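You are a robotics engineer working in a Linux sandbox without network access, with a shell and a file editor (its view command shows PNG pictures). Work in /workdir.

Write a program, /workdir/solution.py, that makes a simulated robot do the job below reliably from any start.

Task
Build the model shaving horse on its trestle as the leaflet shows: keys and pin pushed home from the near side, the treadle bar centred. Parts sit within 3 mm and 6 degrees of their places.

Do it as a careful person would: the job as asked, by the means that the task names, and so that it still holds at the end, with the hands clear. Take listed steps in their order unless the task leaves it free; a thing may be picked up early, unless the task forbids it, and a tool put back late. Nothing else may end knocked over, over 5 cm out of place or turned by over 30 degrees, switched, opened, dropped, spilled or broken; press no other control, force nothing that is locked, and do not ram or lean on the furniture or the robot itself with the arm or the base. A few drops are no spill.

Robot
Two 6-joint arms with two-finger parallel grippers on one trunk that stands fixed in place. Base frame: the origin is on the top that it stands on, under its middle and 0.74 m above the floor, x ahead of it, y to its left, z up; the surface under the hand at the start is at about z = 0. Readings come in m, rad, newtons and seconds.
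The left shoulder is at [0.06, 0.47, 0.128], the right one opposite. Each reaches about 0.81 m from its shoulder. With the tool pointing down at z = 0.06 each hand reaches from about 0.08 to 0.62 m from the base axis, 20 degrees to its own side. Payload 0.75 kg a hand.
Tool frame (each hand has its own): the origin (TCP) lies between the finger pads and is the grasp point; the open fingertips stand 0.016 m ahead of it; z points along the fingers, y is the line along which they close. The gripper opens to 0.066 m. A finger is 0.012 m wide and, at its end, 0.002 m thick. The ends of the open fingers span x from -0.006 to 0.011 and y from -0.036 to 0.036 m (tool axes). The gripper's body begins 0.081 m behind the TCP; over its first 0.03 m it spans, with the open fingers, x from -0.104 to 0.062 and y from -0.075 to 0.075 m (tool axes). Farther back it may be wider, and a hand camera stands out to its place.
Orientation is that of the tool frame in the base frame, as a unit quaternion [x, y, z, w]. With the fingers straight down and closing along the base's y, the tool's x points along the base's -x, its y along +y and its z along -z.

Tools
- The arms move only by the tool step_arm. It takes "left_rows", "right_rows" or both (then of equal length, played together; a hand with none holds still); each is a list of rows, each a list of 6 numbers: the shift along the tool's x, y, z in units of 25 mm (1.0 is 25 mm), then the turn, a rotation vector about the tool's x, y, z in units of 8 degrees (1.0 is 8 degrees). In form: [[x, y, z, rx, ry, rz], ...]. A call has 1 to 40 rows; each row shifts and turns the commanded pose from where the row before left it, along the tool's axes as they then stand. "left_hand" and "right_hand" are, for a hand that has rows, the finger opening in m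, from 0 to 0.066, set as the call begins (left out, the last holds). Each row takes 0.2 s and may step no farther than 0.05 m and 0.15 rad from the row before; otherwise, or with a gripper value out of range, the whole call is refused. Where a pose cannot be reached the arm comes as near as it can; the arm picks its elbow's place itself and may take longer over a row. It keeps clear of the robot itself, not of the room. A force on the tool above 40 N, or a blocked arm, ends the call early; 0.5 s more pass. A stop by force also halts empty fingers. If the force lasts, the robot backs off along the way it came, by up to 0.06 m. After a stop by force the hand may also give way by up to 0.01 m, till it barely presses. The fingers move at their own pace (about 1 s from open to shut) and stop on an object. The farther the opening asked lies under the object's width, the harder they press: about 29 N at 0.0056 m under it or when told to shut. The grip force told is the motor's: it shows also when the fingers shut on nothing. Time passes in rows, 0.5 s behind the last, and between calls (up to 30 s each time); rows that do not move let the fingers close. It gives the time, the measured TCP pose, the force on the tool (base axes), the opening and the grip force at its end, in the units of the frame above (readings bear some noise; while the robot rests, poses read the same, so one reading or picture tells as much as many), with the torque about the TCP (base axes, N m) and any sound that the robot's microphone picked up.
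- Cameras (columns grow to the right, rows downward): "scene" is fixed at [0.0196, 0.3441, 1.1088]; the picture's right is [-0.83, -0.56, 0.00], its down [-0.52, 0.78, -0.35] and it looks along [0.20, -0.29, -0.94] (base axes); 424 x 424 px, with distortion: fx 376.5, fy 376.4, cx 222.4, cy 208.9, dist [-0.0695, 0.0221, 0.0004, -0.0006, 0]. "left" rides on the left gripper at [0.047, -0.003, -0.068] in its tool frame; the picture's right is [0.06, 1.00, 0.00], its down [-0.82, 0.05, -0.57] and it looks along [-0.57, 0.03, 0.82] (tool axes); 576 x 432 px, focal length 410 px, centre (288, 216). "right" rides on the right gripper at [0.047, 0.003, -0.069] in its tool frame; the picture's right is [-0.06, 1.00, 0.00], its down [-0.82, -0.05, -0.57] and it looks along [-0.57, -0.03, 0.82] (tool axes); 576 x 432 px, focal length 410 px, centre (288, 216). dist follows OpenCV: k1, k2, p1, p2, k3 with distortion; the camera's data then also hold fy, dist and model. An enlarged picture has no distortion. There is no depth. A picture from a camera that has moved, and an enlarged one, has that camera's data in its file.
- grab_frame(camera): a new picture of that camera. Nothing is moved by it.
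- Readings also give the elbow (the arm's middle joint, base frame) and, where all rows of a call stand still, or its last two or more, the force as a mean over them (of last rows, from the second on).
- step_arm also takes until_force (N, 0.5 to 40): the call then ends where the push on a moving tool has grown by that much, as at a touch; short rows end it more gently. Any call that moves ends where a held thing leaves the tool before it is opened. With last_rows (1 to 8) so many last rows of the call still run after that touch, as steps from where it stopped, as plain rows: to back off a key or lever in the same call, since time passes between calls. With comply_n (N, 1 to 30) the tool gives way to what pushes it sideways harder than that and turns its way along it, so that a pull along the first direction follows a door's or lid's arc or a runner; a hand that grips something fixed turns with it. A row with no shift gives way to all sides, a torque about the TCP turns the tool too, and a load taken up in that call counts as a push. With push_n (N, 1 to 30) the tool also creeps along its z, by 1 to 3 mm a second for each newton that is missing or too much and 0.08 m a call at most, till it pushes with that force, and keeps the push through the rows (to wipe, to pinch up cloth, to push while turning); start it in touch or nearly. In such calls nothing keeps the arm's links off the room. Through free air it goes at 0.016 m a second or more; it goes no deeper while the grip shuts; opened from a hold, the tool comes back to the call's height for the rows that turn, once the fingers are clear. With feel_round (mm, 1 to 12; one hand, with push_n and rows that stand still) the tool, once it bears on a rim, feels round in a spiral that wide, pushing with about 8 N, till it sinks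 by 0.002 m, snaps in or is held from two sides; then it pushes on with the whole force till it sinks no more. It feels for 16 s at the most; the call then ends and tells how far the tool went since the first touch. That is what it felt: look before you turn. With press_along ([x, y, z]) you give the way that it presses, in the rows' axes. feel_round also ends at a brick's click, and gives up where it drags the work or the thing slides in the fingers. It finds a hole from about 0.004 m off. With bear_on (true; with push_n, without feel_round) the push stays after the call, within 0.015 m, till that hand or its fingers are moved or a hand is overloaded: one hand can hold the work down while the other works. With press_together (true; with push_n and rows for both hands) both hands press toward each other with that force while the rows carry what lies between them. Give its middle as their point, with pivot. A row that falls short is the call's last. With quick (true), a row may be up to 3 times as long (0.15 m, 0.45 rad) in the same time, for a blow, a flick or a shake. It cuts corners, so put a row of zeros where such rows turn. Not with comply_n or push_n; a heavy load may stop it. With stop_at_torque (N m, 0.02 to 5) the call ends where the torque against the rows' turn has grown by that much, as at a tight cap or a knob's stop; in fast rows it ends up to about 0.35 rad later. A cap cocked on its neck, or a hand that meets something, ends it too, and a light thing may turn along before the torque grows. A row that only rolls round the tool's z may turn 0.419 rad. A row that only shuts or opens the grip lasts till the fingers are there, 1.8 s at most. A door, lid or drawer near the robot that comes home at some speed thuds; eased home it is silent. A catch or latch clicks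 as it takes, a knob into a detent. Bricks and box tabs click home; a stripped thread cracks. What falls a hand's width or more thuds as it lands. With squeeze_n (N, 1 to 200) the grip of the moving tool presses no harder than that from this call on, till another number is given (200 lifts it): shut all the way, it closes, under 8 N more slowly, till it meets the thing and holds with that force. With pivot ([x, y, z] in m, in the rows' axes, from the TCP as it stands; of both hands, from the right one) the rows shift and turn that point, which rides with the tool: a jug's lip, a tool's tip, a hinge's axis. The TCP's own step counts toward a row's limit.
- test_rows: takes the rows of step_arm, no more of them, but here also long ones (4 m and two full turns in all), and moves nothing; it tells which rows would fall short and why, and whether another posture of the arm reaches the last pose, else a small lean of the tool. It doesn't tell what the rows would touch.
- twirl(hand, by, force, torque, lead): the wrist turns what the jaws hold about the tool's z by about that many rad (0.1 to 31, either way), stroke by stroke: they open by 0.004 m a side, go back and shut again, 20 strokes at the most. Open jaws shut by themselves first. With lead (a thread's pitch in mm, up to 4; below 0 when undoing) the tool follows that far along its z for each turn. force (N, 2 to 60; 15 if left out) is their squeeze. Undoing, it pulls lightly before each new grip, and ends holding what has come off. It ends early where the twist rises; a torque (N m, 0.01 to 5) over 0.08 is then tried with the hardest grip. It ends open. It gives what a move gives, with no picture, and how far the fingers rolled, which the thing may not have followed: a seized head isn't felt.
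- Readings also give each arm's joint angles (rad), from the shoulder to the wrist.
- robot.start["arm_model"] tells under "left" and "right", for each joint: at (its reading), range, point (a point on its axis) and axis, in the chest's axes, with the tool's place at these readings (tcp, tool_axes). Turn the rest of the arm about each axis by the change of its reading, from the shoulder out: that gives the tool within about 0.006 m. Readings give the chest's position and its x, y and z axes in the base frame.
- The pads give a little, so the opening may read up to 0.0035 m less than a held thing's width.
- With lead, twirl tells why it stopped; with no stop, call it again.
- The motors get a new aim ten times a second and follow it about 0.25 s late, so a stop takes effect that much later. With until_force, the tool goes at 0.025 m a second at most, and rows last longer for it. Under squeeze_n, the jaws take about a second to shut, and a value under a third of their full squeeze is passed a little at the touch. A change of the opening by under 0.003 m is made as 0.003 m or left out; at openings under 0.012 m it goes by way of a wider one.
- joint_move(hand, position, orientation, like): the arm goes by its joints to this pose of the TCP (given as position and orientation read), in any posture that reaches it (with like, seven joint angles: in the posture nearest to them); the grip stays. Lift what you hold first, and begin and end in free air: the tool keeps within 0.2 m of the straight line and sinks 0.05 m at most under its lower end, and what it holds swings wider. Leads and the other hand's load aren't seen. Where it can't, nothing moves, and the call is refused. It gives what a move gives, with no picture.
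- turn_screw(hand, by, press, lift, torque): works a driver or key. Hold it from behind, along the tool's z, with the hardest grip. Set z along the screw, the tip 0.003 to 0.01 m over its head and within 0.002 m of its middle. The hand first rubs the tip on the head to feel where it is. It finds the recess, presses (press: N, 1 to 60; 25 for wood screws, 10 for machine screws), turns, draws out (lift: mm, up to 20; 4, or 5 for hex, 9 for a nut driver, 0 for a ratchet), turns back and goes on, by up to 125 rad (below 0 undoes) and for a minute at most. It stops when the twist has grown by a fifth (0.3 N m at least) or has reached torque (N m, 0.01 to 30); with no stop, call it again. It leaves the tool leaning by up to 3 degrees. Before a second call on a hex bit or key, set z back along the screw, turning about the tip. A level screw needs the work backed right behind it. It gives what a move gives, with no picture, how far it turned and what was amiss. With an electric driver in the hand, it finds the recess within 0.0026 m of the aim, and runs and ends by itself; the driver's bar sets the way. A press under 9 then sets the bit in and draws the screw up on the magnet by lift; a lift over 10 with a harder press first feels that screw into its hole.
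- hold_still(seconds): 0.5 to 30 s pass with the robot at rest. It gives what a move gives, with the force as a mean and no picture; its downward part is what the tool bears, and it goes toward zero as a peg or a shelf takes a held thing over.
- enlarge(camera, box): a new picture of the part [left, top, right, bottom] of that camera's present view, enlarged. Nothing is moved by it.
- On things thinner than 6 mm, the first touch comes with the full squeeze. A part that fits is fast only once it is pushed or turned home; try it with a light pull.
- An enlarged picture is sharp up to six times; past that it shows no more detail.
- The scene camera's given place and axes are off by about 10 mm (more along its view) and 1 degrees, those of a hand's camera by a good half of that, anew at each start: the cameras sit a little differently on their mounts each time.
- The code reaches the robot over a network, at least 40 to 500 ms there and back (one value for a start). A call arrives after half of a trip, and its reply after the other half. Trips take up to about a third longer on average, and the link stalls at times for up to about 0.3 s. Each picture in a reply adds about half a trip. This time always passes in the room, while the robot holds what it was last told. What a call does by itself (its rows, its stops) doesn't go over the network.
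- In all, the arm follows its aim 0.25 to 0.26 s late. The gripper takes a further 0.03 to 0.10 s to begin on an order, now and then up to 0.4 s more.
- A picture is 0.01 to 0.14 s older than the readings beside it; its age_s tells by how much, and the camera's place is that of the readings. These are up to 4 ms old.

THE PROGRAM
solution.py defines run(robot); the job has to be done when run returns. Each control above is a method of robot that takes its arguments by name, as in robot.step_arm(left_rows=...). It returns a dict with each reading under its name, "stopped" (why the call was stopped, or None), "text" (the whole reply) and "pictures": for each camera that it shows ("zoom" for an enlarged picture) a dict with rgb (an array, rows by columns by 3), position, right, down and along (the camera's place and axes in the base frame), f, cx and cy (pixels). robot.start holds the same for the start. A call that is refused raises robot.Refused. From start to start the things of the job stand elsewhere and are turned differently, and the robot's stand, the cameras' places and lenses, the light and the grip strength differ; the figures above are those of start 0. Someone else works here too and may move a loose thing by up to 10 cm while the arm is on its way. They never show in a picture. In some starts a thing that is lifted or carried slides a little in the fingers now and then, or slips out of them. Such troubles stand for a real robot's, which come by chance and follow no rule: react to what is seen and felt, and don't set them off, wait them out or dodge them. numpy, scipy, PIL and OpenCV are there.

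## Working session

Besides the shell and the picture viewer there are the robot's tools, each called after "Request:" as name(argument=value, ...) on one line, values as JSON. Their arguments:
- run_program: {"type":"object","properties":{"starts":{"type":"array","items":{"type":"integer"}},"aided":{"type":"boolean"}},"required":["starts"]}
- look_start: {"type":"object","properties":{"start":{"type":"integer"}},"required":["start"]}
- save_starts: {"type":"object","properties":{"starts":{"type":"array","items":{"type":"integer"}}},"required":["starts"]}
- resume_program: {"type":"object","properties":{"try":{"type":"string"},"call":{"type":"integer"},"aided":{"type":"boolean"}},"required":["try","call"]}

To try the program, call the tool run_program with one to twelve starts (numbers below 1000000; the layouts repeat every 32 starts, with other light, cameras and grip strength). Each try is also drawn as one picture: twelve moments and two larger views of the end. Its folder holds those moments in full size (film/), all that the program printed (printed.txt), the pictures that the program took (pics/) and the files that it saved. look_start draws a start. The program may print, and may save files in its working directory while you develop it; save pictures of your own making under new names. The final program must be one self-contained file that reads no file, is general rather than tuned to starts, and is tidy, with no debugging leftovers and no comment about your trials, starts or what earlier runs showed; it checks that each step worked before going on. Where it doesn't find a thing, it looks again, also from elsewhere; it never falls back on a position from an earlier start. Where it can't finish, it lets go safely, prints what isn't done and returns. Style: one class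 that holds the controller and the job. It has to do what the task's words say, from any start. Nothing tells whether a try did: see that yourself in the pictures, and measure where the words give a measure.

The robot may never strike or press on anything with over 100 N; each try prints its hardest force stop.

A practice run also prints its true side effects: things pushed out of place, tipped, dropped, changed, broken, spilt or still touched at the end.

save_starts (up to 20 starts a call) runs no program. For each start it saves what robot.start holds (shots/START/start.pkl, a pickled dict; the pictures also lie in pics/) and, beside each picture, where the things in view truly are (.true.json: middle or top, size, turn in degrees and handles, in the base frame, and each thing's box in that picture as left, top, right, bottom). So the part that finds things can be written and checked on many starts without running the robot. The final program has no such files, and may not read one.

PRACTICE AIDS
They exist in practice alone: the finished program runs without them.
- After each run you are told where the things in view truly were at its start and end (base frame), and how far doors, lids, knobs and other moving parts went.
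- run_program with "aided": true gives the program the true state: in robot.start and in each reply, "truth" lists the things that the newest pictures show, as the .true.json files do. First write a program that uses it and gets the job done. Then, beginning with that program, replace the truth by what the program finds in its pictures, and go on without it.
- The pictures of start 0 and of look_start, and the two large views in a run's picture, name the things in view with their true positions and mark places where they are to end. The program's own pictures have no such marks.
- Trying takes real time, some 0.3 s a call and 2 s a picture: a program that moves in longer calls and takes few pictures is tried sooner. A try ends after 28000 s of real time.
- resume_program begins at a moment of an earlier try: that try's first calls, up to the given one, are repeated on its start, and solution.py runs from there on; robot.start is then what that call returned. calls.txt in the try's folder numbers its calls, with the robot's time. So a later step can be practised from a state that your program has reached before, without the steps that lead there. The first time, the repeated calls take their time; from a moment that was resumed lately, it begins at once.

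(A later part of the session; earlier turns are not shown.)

```bash
cd /workdir && cat src/j_work.py
```

```text
    # ------------------------------------------------------------ handling parts

    def holds(self, arm):
        """Whether a hand still has its part; if not, the part may stick in its hole, or else is lost."""
        thing = arm.load
        if thing and arm.gap < 0.4 * arm.width:
            arm.load, thing.frame, thing.state = None, self.tool(arm) @ arm.grip, 'started' if thing.depth < np.inf else 'lost'
            self.set_fingers(arm, opening_for(arm.width))
            if thing.state == 'started':
                self.withdraw(arm)
                self.check(thing, None)
        return bool(arm.load)

    def sight(self, arm, thing):
        """Measure a part against the hand that comes for it; tells whether it is where it was."""
        view, before = self.look(arm), thing.frame
        if thing.state == 'started' and self.measure(thing, [view]):
            return True
        result = self.locate(thing, view, thing.frame)
        if result.there:
            thing.frame = result.frames[0]
            self.adopt(result.view)
        return result.there and gap_between(before, thing.frame)[0] < 12 * MM

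    def reach_for(self, arm, thing, anchor, tool, opening):
        """Bring open fingers round a part, to a pose in the frame of an anchor; tells whether they are there."""
        self.park(self.other(arm))
        arm.retreat = thing.kind.retreat
        if not (self.travel(arm, joints_for(arm.chain, anchor.frame @ tool @ arm.retreat), opening) and self.sight(arm, thing)):
            return False
        way = (anchor.frame @ tool)[:3, 2]
        if (self.settle(arm, anchor.frame @ tool @ at(z=-25), way, 1.8 * MM) and self.glide(arm, anchor.frame @ tool @ at(z=-5))
                and (self.sight(arm, thing) or thing.state == 'started') and self.settle(arm, anchor.frame @ tool, way, tries=2)):
            return True
        self.withdraw(arm)
        return False

    def pick(self, arm, thing, grip):
        """Take a part with a grip, and lift it if it is loose; tells whether it is then in the hand."""
        tool, arm.width, arm.planned = grip.tools[0], grip.widths[0], grip.tools[0]
        if not self.reach_for(arm, thing, thing, tool, opening_for(arm.width)):
            return False
        if not (self.squeeze(arm) and -5 * MM < arm.gap - arm.width < 1.8 * MM):
            arm.troubles.append(arm.joints)
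            self.set_fingers(arm, opening_for(arm.width))
            self.withdraw(arm)
            return False
        arm.grip = inverse(self.tool(arm)) @ thing.frame
        arm.grip = shifted(arm.grip, -place(arm.grip, tool[:3, 3])[1] * Y)
        arm.load, arm.grip_share, loose, thing.state = thing, 0.7, thing.state == 'loose', 'held'
        if loose:
            self.glide(arm, shifted(self.tool(arm), LIFT))
        if self.holds(arm):
            arm.grip = self.fit_grip(arm, self.look(arm))[0]
        return self.holds(arm)

    def drag(self, thing):
        """Draw a flat part out of a tight spot with shut fingers pressed on its top; tells whether that was tried."""
        flat = len(thing.kind.same) < 3 and place(thing.frame, thing.kind.model.corners)[:, 2].max() < 35 * MM
        plan = flat and self.plan_drag(thing)
        if not (plan and np.isfinite(plan.cost)):
            return False
        if self.reach_for(plan.arm, thing, thing, plan.tool @ at(z=-3), 0.0):
            pressing = shifted(thing.frame @ plan.tool, -10 * MM * Z)
            if self.glide(plan.arm, pressing, 3 * MM):
                self.glide(plan.arm, shifted(pressing, plan.shift), 3 * MM)
            self.withdraw(plan.arm)
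        thing.state = 'lost'
        return True

    def withdraw(self, arm):
        self.relax(arm)
        self.glide(arm, self.tool(arm) @ arm.retreat)

    def release(self, arm, state):
        """Let go of a part that is borne by something, and draw the hand back."""
        self.relax(arm)
        arm.load.frame, arm.load.state = self.tool(arm) @ arm.grip, state
        arm.load = None
        self.set_fingers(arm, opening_for(arm.width))
        self.withdraw(arm)

    def put_down(self, arm, legs=()):
        """Lay a held part on the table, if possible where one of the legs can take it up, and at worst just as it hangs."""
        thing, hanging = arm.load, pose(rotation=hand_axes(0)) @ arm.grip
        hanging = shifted(hanging, -Z * min(place(hanging, thing.kind.model.corners)[:, 2].min(), -FINGER_TIP))
        held, grips = (arm, grip_set([inverse(arm.grip)], [arm.width], [0.0])), grips_on(thing.kind.name)
        self.park(self.other(arm))
        for height, rests in [*[(each * MM, None) for each in (0, 0, 4, 8, 15)], *[(2 * MM, [hanging])] * 3]:
            spots = self.free_spots(thing, height, rests)
            for choices in ([[leg] for leg in legs], [[(each, grips)] for each in self.arms], [[]]):
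                cost, spot, _ = min([(np.inf, None, None)] + [self.best_spot(thing, spots, [held, *more]) for more in choices],
                                    key=lambda result: result[0])
                if np.isfinite(cost):
                    break
            if spot is not None and self.travel(arm, joints_for(arm.chain, shifted(spot, LIFT) @ inverse(arm.grip))):
                if self.holds(arm):
                    arm.grip = self.fit_grip(arm, self.look(arm))[0]
                    self.settle(arm, shifted(spot, 10 * MM * Z) @ inverse(arm.grip), -Z, 2.5 * MM)
                    self.glide(arm, shifted(spot, -4 * MM * Z) @ inverse(arm.grip), 3 * MM)
                if self.holds(arm):
                    self.release(arm, 'lost' if rests else 'loose')
                    thing.frame = pose(np.r_[thing.frame[:2, 3], spot[2, 3] - height], spot[:3, :3])
            if not self.holds(arm):
                return

    # ------------------------------------------------------------ fitting parts

    def on_way(self, stroke, depth, rise=1.0):
        """The pose that a stroke's part should have at a depth."""
        step = stroke.step
        rise = rise * step.rise * np.clip(depth / step.gate, 0, 1) * Z
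        return shifted(self.homes(step)[stroke.home], self.way_out(step, stroke.side) * depth + rise)

    def depth_of(self, stroke, frame):
        tip = stroke.step.kind.tip
        return (place(frame, tip) - place(self.on_way(stroke, 0), tip)) @ self.way_out(stroke.step, stroke.side)

    def progress(self, thing):
        """A part's depth, how far its tip is off its way, in the trestle's axes, and by which angle it is turned off it."""
        depth, tip = self.depth_of(thing.stroke, thing.frame), thing.kind.tip
        wanted = self.on_way(thing.stroke, depth)
        return depth, (place(thing.frame, tip) - place(wanted, tip)) @ self.trestle.frame[:3, :3], gap_between(thing.frame, wanted)[1]

    def well_held(self, arm, anew=False):
        """Whether a part that may have slid in the fingers can still make its stroke, if anew to any of its home poses."""
        thing, stroke, tool = arm.load, arm.load.stroke, inverse(arm.grip)
        if thing.depth < stroke.step.gate or np.all(np.less(gap_between(tool, arm.planned), (3 * MM, 4 * DEG))):
            return True
        grips = grip_set([tool], [arm.width], [0.0])
        costs = self.stroke(arm, thing, stroke.step, stroke.side, None, stroke.end, grips=grips).table[:, 0]
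        stroke.home = costs.argmin() if anew else stroke.home
        return costs[stroke.home] < np.inf and pinched(thing.kind, grips.tools, grips.widths / 2, 4.5 * MM)[0]

    def line_up(self, arm):
        """Bring the free arm to its post, and the held part before its hole; gives that post, or None."""
        thing, stroke, step = arm.load, arm.load.stroke, arm.load.stroke.step
        focus = place(self.homes(step)[0], thing.kind.tip) + self.way_out(step, stroke.side) * step.watched
        if thing.depth == np.inf:
            first = [shifted(self.on_way(stroke, step.gate + STANDOFF), HEADROOM), self.on_way(stroke, step.gate + HOVER)]
            if not (self.park(arm) or self.holds(arm)):
                return None
        else:
            first = [self.on_way(stroke, thing.depth)] * 2
        post = self.look_on(arm, thing, focus, np.array([*first, self.on_way(stroke, stroke.end)]))
        ready = post and (thing.depth < np.inf or self.travel(arm, joints_for(arm.chain, first[0] @ inverse(arm.grip))))
        return post if ready else None

    def insert(self, arm, post):
        """Work the held part along its way to its stroke's end, measuring it after each move; tells whether it got there."""
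        thing, stroke, step = arm.load, arm.load.stroke, arm.load.stroke.step
        way = -self.way_out(step, stroke.side)
        probe, stride, beyond = np.multiply((5, 9, 1.5) if step.level else (7, 15, 4), MM)
        seated = stroke.end == 0 and thing.kind is not BAR and thing.kind is not KEY
        within = 3 * MM if stroke.end or thing.kind is KEY else min(0.7 * step.home, 2 * MM)
        tolerance, stalls, start, goal, stand = 1.0, 0, np.inf, np.inf, self.trestle.frame

        def tool_for(depth):
            return self.on_way(stroke, depth) @ inverse(arm.grip)

        for _ in range(50):
            twice = goal == np.inf and start > step.gate - 3 * MM
            if stalls > 7 or not (self.holds(arm) and self.measure_load(arm, post, twice)):
                return False
            depth, off, askew = self.progress(thing)
            if (goal < 0 and depth < within) if seated else abs(depth - stroke.end) < within:
                return True
            if gap_between(stand, self.trestle.frame)[0] > 12 * MM or not self.well_held(arm):
                return False
            goal = max(goal, stroke.end)
            stalled = goal < np.inf and depth > goal + 0.6 * np.clip(start - goal, 0, 8 * MM)
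            thing.depth, stalls, start, goal = depth, stalls + stalled, depth, np.inf
            deepest = -beyond * (1 + stalls / 3) if seated else stroke.end + 1 * MM * (thing.kind is KEY)
            outside = depth > step.gate - (3 if stalled else 2) * MM
            if stalled and stalls % 2:
                goal = max(depth - probe, deepest)
                going = self.wiggle(arm, tool_for(goal), way, (2 + stalls / 3) * MM)
            elif outside and (stalled or depth > step.gate + 2 * HOVER or length([*off / step.catch, askew / (3 * DEG)]) > tolerance):
                tolerance, going = tolerance + 0.15, True
                if abs(depth - step.gate - HOVER) > HOVER:
                    going = self.approach(arm, tool_for(step.gate + 3 * HOVER), way, not stalled)
                going = going and self.settle(arm, tool_for(step.gate + HOVER), way, 0.9 * MM)
            elif outside:
                tolerance, goal = 0.8, step.gate - probe
                going = self.glide(arm, shifted(self.tool(arm), way * (depth - goal)), 3 * MM)
            elif stalled or depth < stroke.end:
                going = self.glide(arm, tool_for(max(depth + 4 * MM * stalled, stroke.end + 1 * MM)), 3 * MM)
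            else:
                goal = max(depth - stride * np.clip(2 - length(off) / HOVER, 0.35, 1), deepest)
                going = self.glide(arm, tool_for(goal), 3 * MM)
            stalls += 2 * (not going)
        return False

    def carry_out(self, arm):
        """Insert the held part, let it go and measure it; if it will not go in, lay it down again."""
        thing, stroke, step = arm.load, arm.load.stroke, arm.load.stroke.step
        for _ in range(2):
            if not self.well_held(arm, True):
                break
            post = self.line_up(arm)
            arrived = post is not None and self.insert(arm, post)
            if not self.holds(arm):
                return
            thing.frame, thing.failures = self.tool(arm) @ arm.grip, thing.failures + (not arrived)
            thing.depth, off, _ = self.progress(thing)
            if arrived or (length(off) < 20 * MM and thing.depth < step.borne):
                self.release(arm, 'started')
                return self.check(thing, self.both_views(arm, place(thing.frame, thing.kind.tip)), thing.kind is not KEY)
            arm.troubles.append(arm.joints)
            if (post or length(off) < 20 * MM) and thing.depth < step.gate + 2 * HOVER:
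                self.glide(arm, shifted(self.tool(arm), self.way_out(step, stroke.side) * (step.gate + 3 * HOVER - thing.depth)))
            thing.depth = np.inf
        self.put_down(arm)

    def pinch(self, key):
        """Press a key home with one finger on its head and one behind its tenon; tells whether there is room for that."""
        tenon = self.parts[key.stroke.step.on]
        middle, aside = pose((0, -10 * MM, key.stroke.step.seat[2, 3] + 5.6 * MM)), max(key.depth - 10 * MM, 0)
        tools = [middle @ turned(Y, lean) @ pose(rotation=hand_axes(heading)) @ pose(-FINGER_TIP * Z)
                 for lean in np.arange(-24, 25, 4) for heading in (0, np.pi)]
        grips = grip_set(tools, [WIDE_OPEN] * len(tools), np.zeros(len(tools)))
        costs = np.array([self.grip_costs(arm, key, grips, tenon.frame[None], np.zeros(3))[0] for arm in self.arms])
        hand, best = np.unravel_index(self.cheapest(costs.ravel(), key), costs.shape)
        if not np.isfinite(costs.min()):
            return False
        arm = self.arms[hand]
        if self.reach_for(arm, key, tenon, pose(-aside * Y) @ tools[best], WIDE_OPEN):
            if aside:
                self.glide(arm, tenon.frame @ tools[best], 3 * MM)
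            self.set_fingers(arm, PINCH_GAP - min(key.pinches, 3) * MM)
            key.depth, key.pinches = np.clip(arm.gap - PINCH_GAP - 1 * MM, 0, key.depth), key.pinches + 1
            self.set_fingers(arm, arm.gap + 20 * MM)
            self.withdraw(arm)
            self.check(key, [self.look(arm)])
        key.failures += key.state != 'built'
        key.pinches *= key.state != 'built'
        return True

    def check(self, part, views, finished=True):
        """See how a part that was let go sits, and count it as built if it is in its place."""
        if not ((views and self.measure(part, views)) or self.examine(part)):
            part.state = 'lost'
            return
        step, (depth, off, askew) = part.stroke.step, self.progress(part)
        if finished and abs(depth) < step.home and length(off) < 1.8 * MM + 2 * step.play[0] and askew < 5 * DEG + step.play[4]:
            part.state = 'built'

    # ------------------------------------------------------------ the job

    def advance(self, number):
        """Make one attempt at a step: take a part, and put it in or lay it down better."""
        step, thing = LEAFLET_STEPS[number - 1], self.parts[number]
        if thing and thing.state == 'started':
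            if thing.kind is KEY and thing.depth < 21 * MM and self.pinch(thing):
                return
            plan = self.plan_onward(thing, step)
        else:
            parts = [thing for thing in self.things if thing.kind is step.kind and thing.state in ('loose', 'lost')]
            for thing in parts:
                if thing.state == 'lost':
                    self.search(thing)
            known = [thing for thing in parts if thing.frame is not None] or [thing for thing in parts[:1] if self.search(thing)]
            if not known:
                return
            strokes = self.first_strokes(known[0], step)
            if not any(np.isfinite(each.costs).any() for each in strokes):
                known[0].failures += 1
                return
            thing = known[0] if len(known) == 1 else min(known, key=lambda each: self.plan(each, strokes).cost + 3 * each.failures)
            self.parts[number], thing.depth = thing, np.inf
            if not self.inspect(thing):
                thing.state = 'lost'
                return
            plan = self.plan(thing, strokes)
            if (plan.cost == np.inf or not plan.stroke and plan.cost > 30 - 4 * thing.failures) and self.drag(thing):
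                return
        if not (np.isfinite(plan.cost) and self.pick(plan.arm, thing, plan.grip)):
            thing.failures += 1
            if thing.state == 'started':
                self.check(thing, None)
            elif thing.state == 'loose':
                thing.state = 'lost'
        elif plan.stroke:
            thing.stroke = plan.stroke
            self.carry_out(plan.arm)
        else:
            self.put_down(plan.arm, self.finishing_legs(thing, strokes))

    def in_place(self, number):
        return self.parts[number] is not None and self.parts[number].state == 'built'

    def build(self, number):
        """Do one step of the leaflet; tells whether its part is in place."""
        for _ in range(12):
            if self.in_place(number) or any(arm.load for arm in self.arms):
                break
            troubles = sum(thing.failures for thing in self.things)
            self.advance(number)
            if sum(thing.failures for thing in self.things) > troubles:
                self.find_trestle()
        return self.in_place(number)

    def review(self):
        """Measure again all that later work may have shaken loose; tells whether it is still in place."""
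        for part in self.built[1:]:
            if any(part.kind is kind for kind in (KEY, PIN, BAR, PAD)):
                part.state = 'started'
                self.check(part, None)
        return len(self.built) == len(self.parts)

    def run(self):
        numbers = range(1, len(self.parts))
        for _ in range(4 * self.explore()):
            if not all(self.build(number) for number in numbers) or self.review():
                break
        for arm in self.arms:
            if arm.load:
                self.put_down(arm)
            self.park(arm)
        missing = [LEAFLET_STEPS[number - 1].kind.name for number in numbers if not self.in_place(number)]
        print('Not in place: ' + ', '.join(missing) + '.' if missing else 'The shaving horse is built.')


def run(robot):
    HorseBuilder(robot).run()
```

```bash
cd /workdir && cat lg ov pic mk.sh; ls runs/039_start217 | head -40; ./lg 039_start217 900 1520 | head -150
```

```text
#!/bin/bash
# lg run from to [pattern]
awk -v a=$2 -v b=$3 '{n=substr($1,2)+0; if(n>=a&&n<=b)print}' /workdir/runs/$1*/log.txt | grep -E "${4:-.}" | sed -E 's/^\[([0-9]+) [0-9]+s\] */\1 /; s/ True//; s/ +/ /g; s/\[ /[/g; s/ \]/]/g; s/- //; s/progress //; s/measure/A/; s/hits //' | cut -c1-${W:-130}
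#!/bin/bash
# ov run cols n1 n2 ... -> /tmp/m.png
cd /workdir; python3 - "$@" <<'P'
import sys,glob,cv2,numpy as np
run,cols=sys.argv[1],int(sys.argv[2]); ims=[]
for n in sys.argv[3:]:
    side=n[-1] if n[-1] in 'ab' else ''; n=n.rstrip('ab')
    i=cv2.imread(glob.glob(f'runs/{run}*/ov/{int(n):03d}_*')[0])
    if side: i=i[:,:576] if side=='a' else i[:,576:]
    i=np.ascontiguousarray(i); cv2.putText(i,n,(3,16),0,0.55,(0,255,255),2); ims.append(i)
w=max(i.shape[1] for i in ims); h=max(i.shape[0] for i in ims)
W=np.zeros((h*((len(ims)+cols-1)//cols),w*cols,3),np.uint8)
for k,i in enumerate(ims): W[k//cols*h:k//cols*h+i.shape[0],k%cols*w:k%cols*w+i.shape[1]]=i
cv2.imwrite('/tmp/m.png',W)
P
#!/usr/bin/env python3
"""pic RUN cols call...: pictures taken at these calls"""
import sys,glob,os,cv2,numpy as np
d=glob.glob(f'/workdir/runs/{sys.argv[1]}*')[0]; cols=int(sys.argv[2])
calls=[int(l.split()[0]) for l in open(d+'/calls.txt') if l[0].isdigit() and l.split()[3] in('grab_frame','enlarge')]
fs=sorted((f for f in glob.glob(d+'/pics/*.png') if not os.path.basename(f).startswith('000_')),key=lambda f:int(os.path.basename(f).split('_')[0]))
ims=[]
for n in map(int,sys.argv[3:]):
    k=min(range(len(calls)),key=lambda k:abs(calls[k]-n)); im=cv2.resize(cv2.imread(fs[k]),(480,360)); cv2.putText(im,str(calls[k]),(3,15),0,.5,(0,255,255)); ims.append(im); print(fs[k])
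while len(ims)%cols: ims.append(ims[0]*0)
cv2.imwrite('/tmp/m.png',np.vstack([np.hstack(ims[i:i+cols]) for i in range(0,len(ims),cols)]))
#!/bin/bash
# mk.sh            -> final solution.py;  mk.sh "opts" -> dev build with hooks
cd /workdir; cat src/*.py > solution.py
if [ $# -gt 0 ]; then printf '\nimport sys; sys.path.insert(0,"/workdir/dev"); import hook; hook.install(globals(),dict(%s))\n' "$1" >> solution.py; fi
timeout 100 python3 -c "exec(open('solution.py').read())"
calls.txt
film
film.png
log.txt
mouth105.pkl
mouth169.pkl
mouth203.pkl
mouth499.pkl
moves.pkl
ov
pics
printed.txt
solution.py
start.pkl
state1016.pkl
state1038.pkl
state1061.pkl
state1258.pkl
state1355.pkl
state1451.pkl
state1545.pkl
state160.pkl
state1644.pkl
state1739.pkl
state1835.pkl
state196.pkl
state250.pkl
state310.pkl
state377.pkl
state395.pkl
state469.pkl
state491.pkl
state574.pkl
state649.pkl
state714.pkl
state774.pkl
state810.pkl
state880.pkl
state957.pkl
state97.pkl
903 look_on eyes [19.5 11.2 4.8] [-5.9 22.2 1.2] (11s)
905 > insert R
911 A #159 sh 0.76/0.82 [50. 47. 98.][369. 657. 407.] arm [0. -0.6 0.3][0.3 0.3 0.] grip [-0. 0.1 -0.3][-0.1 0. -0.4] creep 0.5 (7
911 depth 49.6 off [0. -0. 2.5] ang [0.4 0.4 0.1] ERR [-0.3 -0.2 0.1] 
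913 approach R left [-0.3 0.8 2.2][0.4 -0.2 -0.2] 
915 approach R left [-0.6 0.4 2.5][0.2 -0.1 0.1] 
917 approach R left [-0.8 -0.5 4.][0.4 -0. -0.1] 
919 approach R left [-0.9 0.5 -0.7][-0.1 0.2 0.1] 
921 approach R left [-0.2 0.7 -2.7][-0.3 0.2 0.1] 
927 A #160 sh 0.78/0.82 [72. 114. 51.][438. 403. 652.] arm [-0.2 0. 0.1][0. -0.1 0.] grip [0.2 0.2 -0.6][-0.1 -0.9 -0.2] creep 1.1
927 depth 38.5 off [-0.5 0. 2.5] ang [0.7 0.2 -0.] ERR [-0.7 -0.2 0.1] 
929 approach R left [-0.1 0.4 0.7][-0.1 -0.3 -0.2] 
935 A #161 sh 0.77/0.80 [73. 45. 99.][420. 645. 396.] arm [0. 0.1 -0.4][-0.1 0.1 0.] grip [0.2 -0. -0.2][0. -0.2 -0.1] creep 1.7 
935 depth 38.2 off [-0.9 -0. -2.] ang [0.6 -0.1 0.3] ERR [-1. 0. -0.3] 
936 glide R by [-7. -1.7 0.] left [1.5 -1. 1.][0. 0. -0.1] 
938 A #162 sh 0.80/0.86 [63. 85.][454. 407.] arm [0.1 0.1 0.2][-0. -0. 0.] grip [-0.2 0. 0.1][-0.1 -0.1 0.1] creep 0.0 
938 depth 29.9 off [0. -0. -2.1] ang [0.6 -0.4 0.5] ERR [-0.7 0.2 -0.3] 
939 glide R by [-8.8 -2.6 1.9] left [0. 0.3 -1.2][-0.1 -0.1 0.] 
941 A #163 sh 0.81/0.83 [48. 89.][546. 406.] arm [-0. 0. -0.2][-0.1 0.1 -0.] grip [-0.1 -0. 0.1][-0.1 0.3 -0.] creep 0.0 
941 depth 20.5 off [-0.1 -0. 1.] ang [-0. -0. -0.2] ERR [-0.6 0.2 0.3] 
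942 glide R by [-8.8 -2. -1.9] left [-0.1 -0.3 0.1][0.1 0.2 0.1] 
944 A #164 sh 0.79/0.86 [40. 54.][515. 401.] arm [0.1 0. 0.2][0.1 -0.1 -0.] grip [-0.1 -0. 0.1][-0. -0.1 0.] creep 0.0 
944 depth 11.5 off [0.1 -0. -0.1] ang [-0.2 -0. -0.] ERR [-0.4 -0.2 0.3] 
945 glide R by [-8.7 -2.3 -0.9] left [-1.5 -0.2 0.1][-0.4 0.1 0.1] 
947 fit_grip sh 0.76 gain 0.10 gap 7.0 [0.2 -0. -1.][-0. -1. 0.2]#165 
947 A #166 sh 0.76/0.81 [33. 42.][565. 396.] arm [-0. -0.5 0.1][-0.4 0.1 -0.1] grip [-0.2 -0. -0.7][0. -1.3 0.] creep 0.0 
947 depth 3.9 off [0.2 0. 1.1] ang [1.4 0.3 0.] ERR [-0.4 -0.7 0.] 
948 glide R by [-3.2 -1.1 -0.1] left [0.3 -0.3 -0.9][-0. 0.1 0.] 
950 A #167 sh 0.77/0.85 [59. 42.][595. 396.] arm [0.1 0.7 -0.1][0.3 0.1 0.1] grip [-0.1 -0.1 0.1][0. -0.2 0.] creep 0.0 
950 depth 1.8 off [0.3 0. 0.8] ang [0.4 -1. -0.3] ERR [-0.9 0.2 0.1] 
950 < insert (67s)
950 depth 1.8 off [0.3 0. 0.8] ang [0.4 -1. -0.3] ERR [-0.9 0.2 0.1] 
950 > release R started
954 glide R by [-9.4 -6.2 38.4] left [0.5 0.1 -1.2][-0. 0.2 -0.2] 
954 < release 
956 find_depth #168 sh 0.86 [66. 61.] depth 1.8 
956 depth 1.8 off [0.3 0. 0.5] ang [0.1 0.2 -0.3] ERR [-0.1 -0.4 -0.2] 
956 check key:started@[29.3 -1.3 19.4] depth 1.8 
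957 === checkpoint 957 key
957 > pinch key:started@[29.3 -1.3 19.4]
963 find_depth #169 sh 0.76 [50.] depth 1.7 
965 approach R left [0.3 -0.6 2.9][0.3 -0.2 -0.1] 
967 approach R left [0.2 1. -0.7][0. 0. -0.1] 
968 glide R by [-1.1 6.5 -19.9] left [0.3 -0.6 -1.7][-0.1 0. 0.] 
969 find_depth #170 sh 0.79 [60.] depth 1.7 
971 approach R left [0. -0.2 0.6][0.2 0.2 -0.] 
975 glide R by [2.5 -10.8 38.4] left [0.6 1.2 -0.5][-0. -0.1 0.1] 
976 find_depth #171 sh 0.83 [54.] depth -0.1 
976 depth -0.1 off [0.7 -0. -0.1] ang [0.1 -0.6 -0.9] ERR [-0.9 -0.1 -1.] 
976 check key:built@[29.1 -1.3 19.3] depth -0.1 
976 < pinch (17s)
976 < build (125s)
976 > build 11
977 === checkpoint 977 seat
977 > inspect seat:loose@[1.4 -32.2 0.]
981 locate #172 sh 0.82 col 0.91 m 110 d [0.1 0.2 0.1][-0.1 -0. -0.5] arm [-0.1 -0.3 -2.2][-0.1 -0.1 0.1] 
981 < inspect 
981 plan seat:loose@[1.4 -32.2 0.] NONE 
981 > drag seat:loose@[1.4 -32.2 0.]
981 plan_drag R cost 2.6 shift [13.2 4.8 0.] at [2.7 -32. 2.8] z [-0.5 -0.2 -0.8] (10s)
984 locate #173 sh 0.84 col 0.95 m 79 d [0.1 0.3 0.][0. -0.1 -0.2] arm [-0.1 -0.3 -1.6][-0.1 0.2 0.] 
986 approach R left [-0. -0.4 0.4][-0.2 0.1 -0.5] 
987 glide R by [-10.8 -4.5 -15.9] left [-0.4 -0.3 -0.8][-0.2 -0.1 -0.2] 
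988 locate #174 sh 0.75 col 0.93 m 58 d [-0.2 0.3 0.][0. -0.1 0.2] arm [0. -0. -0.1][-0. 0. -0.] 
990 approach R left [-0.1 -0.2 -0.7][-0.1 -0. 0.] 
991 STOP stopped in row 5 (right hand): the force on the tool passed its limit at 52 N (the readings are from after the stop); the
991 glide False R by [-1.7 -0.8 -13.1] left [-0.4 -0.1 -11.][0.3 -0.3 0.2] 
993 glide R by [21.5 8.4 32.7] left [-1. -2.6 -0.6][-0.9 0.3 0.] 
993 < drag (19s)
994 === checkpoint 994 seat
994 > search seat:lost@[1.4 -32.1 0.]
1000 find seat:loose@[1.3 -32. 0.] 
1000 < search 
1000 > inspect seat:loose@[1.3 -32. 0.]
1003 locate #175 sh 0.83 col 0.91 m 112 d [0.7 -0.4 0.1][-0.1 0. -0.3] arm [-0.8 0.4 -2.8][0.2 -0.2 0.1] 
1003 < inspect 
1003 plan seat:loose@[1.3 -32.1 0.] NONE 
1003 > drag seat:loose@[1.3 -32.1 0.]
1003 plan_drag R cost 2.9 shift [13.2 4.8 0.] at [3.1 -30.9 2.9] z [-0.5 -0.2 -0.8] (18s)
1006 locate #176 sh 0.80 col 0.89 m 75 d [0.4 0.2 0.][-0.1 -0. -0.3] arm [-0.4 -0.2 -1.5][0.3 -0.1 0.] 
1008 approach R left [0. 0. -0.][-0.1 -0.1 -0.] 
1009 glide R by [-10.6 -4.6 -16.3] left [-0.4 1.2 -0.1][0.1 -0.2 -0.1] 
1010 locate #177 sh 0.77 col 0.88 m 72 d [0.1 0.2 -0.1][-0.1 0. 0.4] arm [-0. -0. 0.1][0. -0. -0.] 
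1012 approach R left [0.3 -0. -0.3][0. -0.1 -0.3] 
1013 STOP stopped in row 5 (right hand): the force on the tool passed its limit at 53 N (the readings are from after the stop); th
1013 glide False R by [-1.3 -0.7 -12.7] left [-0.3 -0.7 -11.1][-0.5 -0.4 -0.5] 
1015 glide R by [21.4 9.3 32.5] left [-0.7 -0.3 0.4][-0.1 0.2 0.2] 
1015 < drag (27s)
1016 === checkpoint 1016 seat
1016 > search seat:lost@[1.4 -32. 0.]
1022 find seat:loose@[1.3 -32.1 0.] 
1022 < search 
1022 > inspect seat:loose@[1.3 -32.1 0.]
1025 locate #178 sh 0.82 col 0.91 m 109 d [0.4 0.2 0.1][-0.1 -0. -0.4] arm [-0.4 -0.2 -2.7][0.2 -0.1 0.1] 
1025 < inspect 
1025 plan seat:loose@[1.4 -32.1 0.] NONE 
1025 > drag seat:loose@[1.4 -32.1 0.]
1025 plan_drag R cost 2.8 shift [13.2 4.8 0.] at [2.7 -31.7 2.8] z [-0.5 -0.2 -0.8] (27s)
1028 locate #179 sh 0.88 col 0.91 m 92 d [0.3 0.3 0.][-0.1 0. -0.2] arm [-0.3 -0.3 -1.6][0.3 -0.1 0.] 
1030 approach R left [-0.2 0.8 0.7][-0.1 -0.1 -0.] 
1031 glide R by [-10.7 -3.6 -15.8] left [-0.2 -0.6 -0.6][-0. -0. -0.2] 
1032 locate #180 sh 0.83 col 0.90 m 71 d [-0.1 0.1 -0.1][-0. -0.1 -0.1] arm [0. -0. 0.3][0. 0. 0.] 
1034 approach R left [0.1 0.1 0.3][0. 0.1 0.2] 
1035 STOP stopped in row 6 (right hand): the force on the tool passed its limit at 40 N (the readings are from after the stop); th
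1035 glide False R by [-1.5 -0.6 -12.2] left [-1.7 -1. -10.4][-0.3 0. -0.2] 
1037 glide R by [21. 8.9 32.8] left [-0.9 -2.3 -2.4][-0.5 -0. -0.] 
1037 < drag (36s)
1038 === checkpoint 1038 seat
1038 > search seat:lost@[1.4 -32. 0.]
1044 find seat:loose@[1.3 -32. 0.] 
1044 < search 
1044 > inspect seat:loose@[1.3 -32. 0.]
1047 locate #181 sh 0.81 col 0.91 m 108 d [0.4 -0.3 0.1][-0.1 0. -0.2] arm [-0.4 0.3 -2.4][0.2 -0.2 0.] 
1047 < inspect 
1047 plan seat:loose@[1.4 -32.1 0.] NONE 
1047 > drag seat:loose@[1.4 -32.1 0.]
1047 plan_drag R cost 3.1 shift [13.2 4.8 0.] at [2.9 -31.1 2.8] z [-0.5 -0.3 -0.8] (17s)
1051 locate #182 sh 0.90 col 0.67 m 106 d [0.1 0.2 0.][-0.1 0. -0.3] arm [-0.1 -0.2 -0.5][0.6 -0.1 0.] 
1053 approach R left [-0.1 -0.5 0.4][-0. 0.1 0.1] 
1054 glide R by [-10.9 -7.4 -14.9] left [0.1 0.9 -0.2][-0.1 0. -0.] 
1055 locate #183 sh 0.82 col 0.67 m 80 d [0.2 0. 0.][-0. -0.1 0.1] arm [-0. -0. -0.1][0. 0. -0.] 
1057 approach R left [0.1 -0.3 -0.2][-0.2 0.1 -0.1] 
1058 STOP stopped in row 6 (right hand): the force on the tool passed its limit at 41 N (the readings are from after the stop); th
1058 glide False R by [-1.5 -1.4 -12.5] left [1.3 -3.2 -9.8][-0.9 -0.8 -0.2] 
1060 glide R by [21.9 13.6 30.6] left [-0.9 -2.2 -1.3][-0.6 0.4 -0.1] 
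1060 < drag (27s)
1061 === checkpoint 1061 seat
1061 > search seat:lost@[1.4 -32. 0.]
1067 find False seat:loose 
1115 find False seat:loose 
1161 find False seat:loose 
1161 < search False (90s)
1161 > search seat:loose
1209 find False seat:loose (9s)
1257 find False seat:loose 
1257 < search False (95s)
1258 === checkpoint 1258 seat
1258 > search seat:loose
1306 find False seat:loose 
1354 find False seat:loose 
1354 < search False (93s)
1355 === checkpoint 1355 seat
1355 > search seat:loose
1403 find False seat:loose 
1450 find False seat:loose (6s)
1450 < search False (98s)
1451 === checkpoint 1451 seat
1451 > search seat:loose
1497 find False seat:loose 
```

```bash
cd /workdir && ./pic 039_start217 3 1047 1051 1055 1061 1063 1065 1067 1069 1071; sed -n '1045,1075p' runs/039_start217/calls.txt | cut -c1-200
```

```text
/workdir/runs/039_start217/pics/1117_zoom.png
/workdir/runs/039_start217/pics/1122_right.png
/workdir/runs/039_start217/pics/1126_right.png
/workdir/runs/039_start217/pics/1135_right.png
/workdir/runs/039_start217/pics/1135_right.png
/workdir/runs/039_start217/pics/1135_right.png
/workdir/runs/039_start217/pics/1138_right.png
/workdir/runs/039_start217/pics/1138_right.png
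/workdir/runs/039_start217/pics/1143_left.png
1045 2464.2 s joint_move
1046 2468.1 s step_arm
1047 2468.5 s enlarge
1048 2479.6 s joint_move
1049 2485.0 s step_arm
1050 2490.4 s step_arm
1051 2490.8 s grab_frame
1052 2493.1 s step_arm
1053 2495.5 s step_arm
1054 2497.7 s step_arm
1055 2498.1 s grab_frame
1056 2500.2 s step_arm
1057 2502.6 s step_arm
1058 2504.7 s step_arm
1059 2505.7 s step_arm
1060 2508.3 s step_arm
1061 2509.6 s hold_still
1062 2510.7 s joint_move
1063 2517.0 s step_arm
1064 2517.3 s grab_frame
1065 2518.6 s joint_move
1066 2522.1 s step_arm
1067 2522.4 s grab_frame
1068 2524.1 s joint_move
1069 2527.9 s step_arm
1070 2529.1 s joint_move
1071 2533.1 s step_arm
1072 2533.5 s grab_frame
1073 2534.9 s joint_move
1074 2538.6 s step_arm
1075 2539.0 s grab_frame
```

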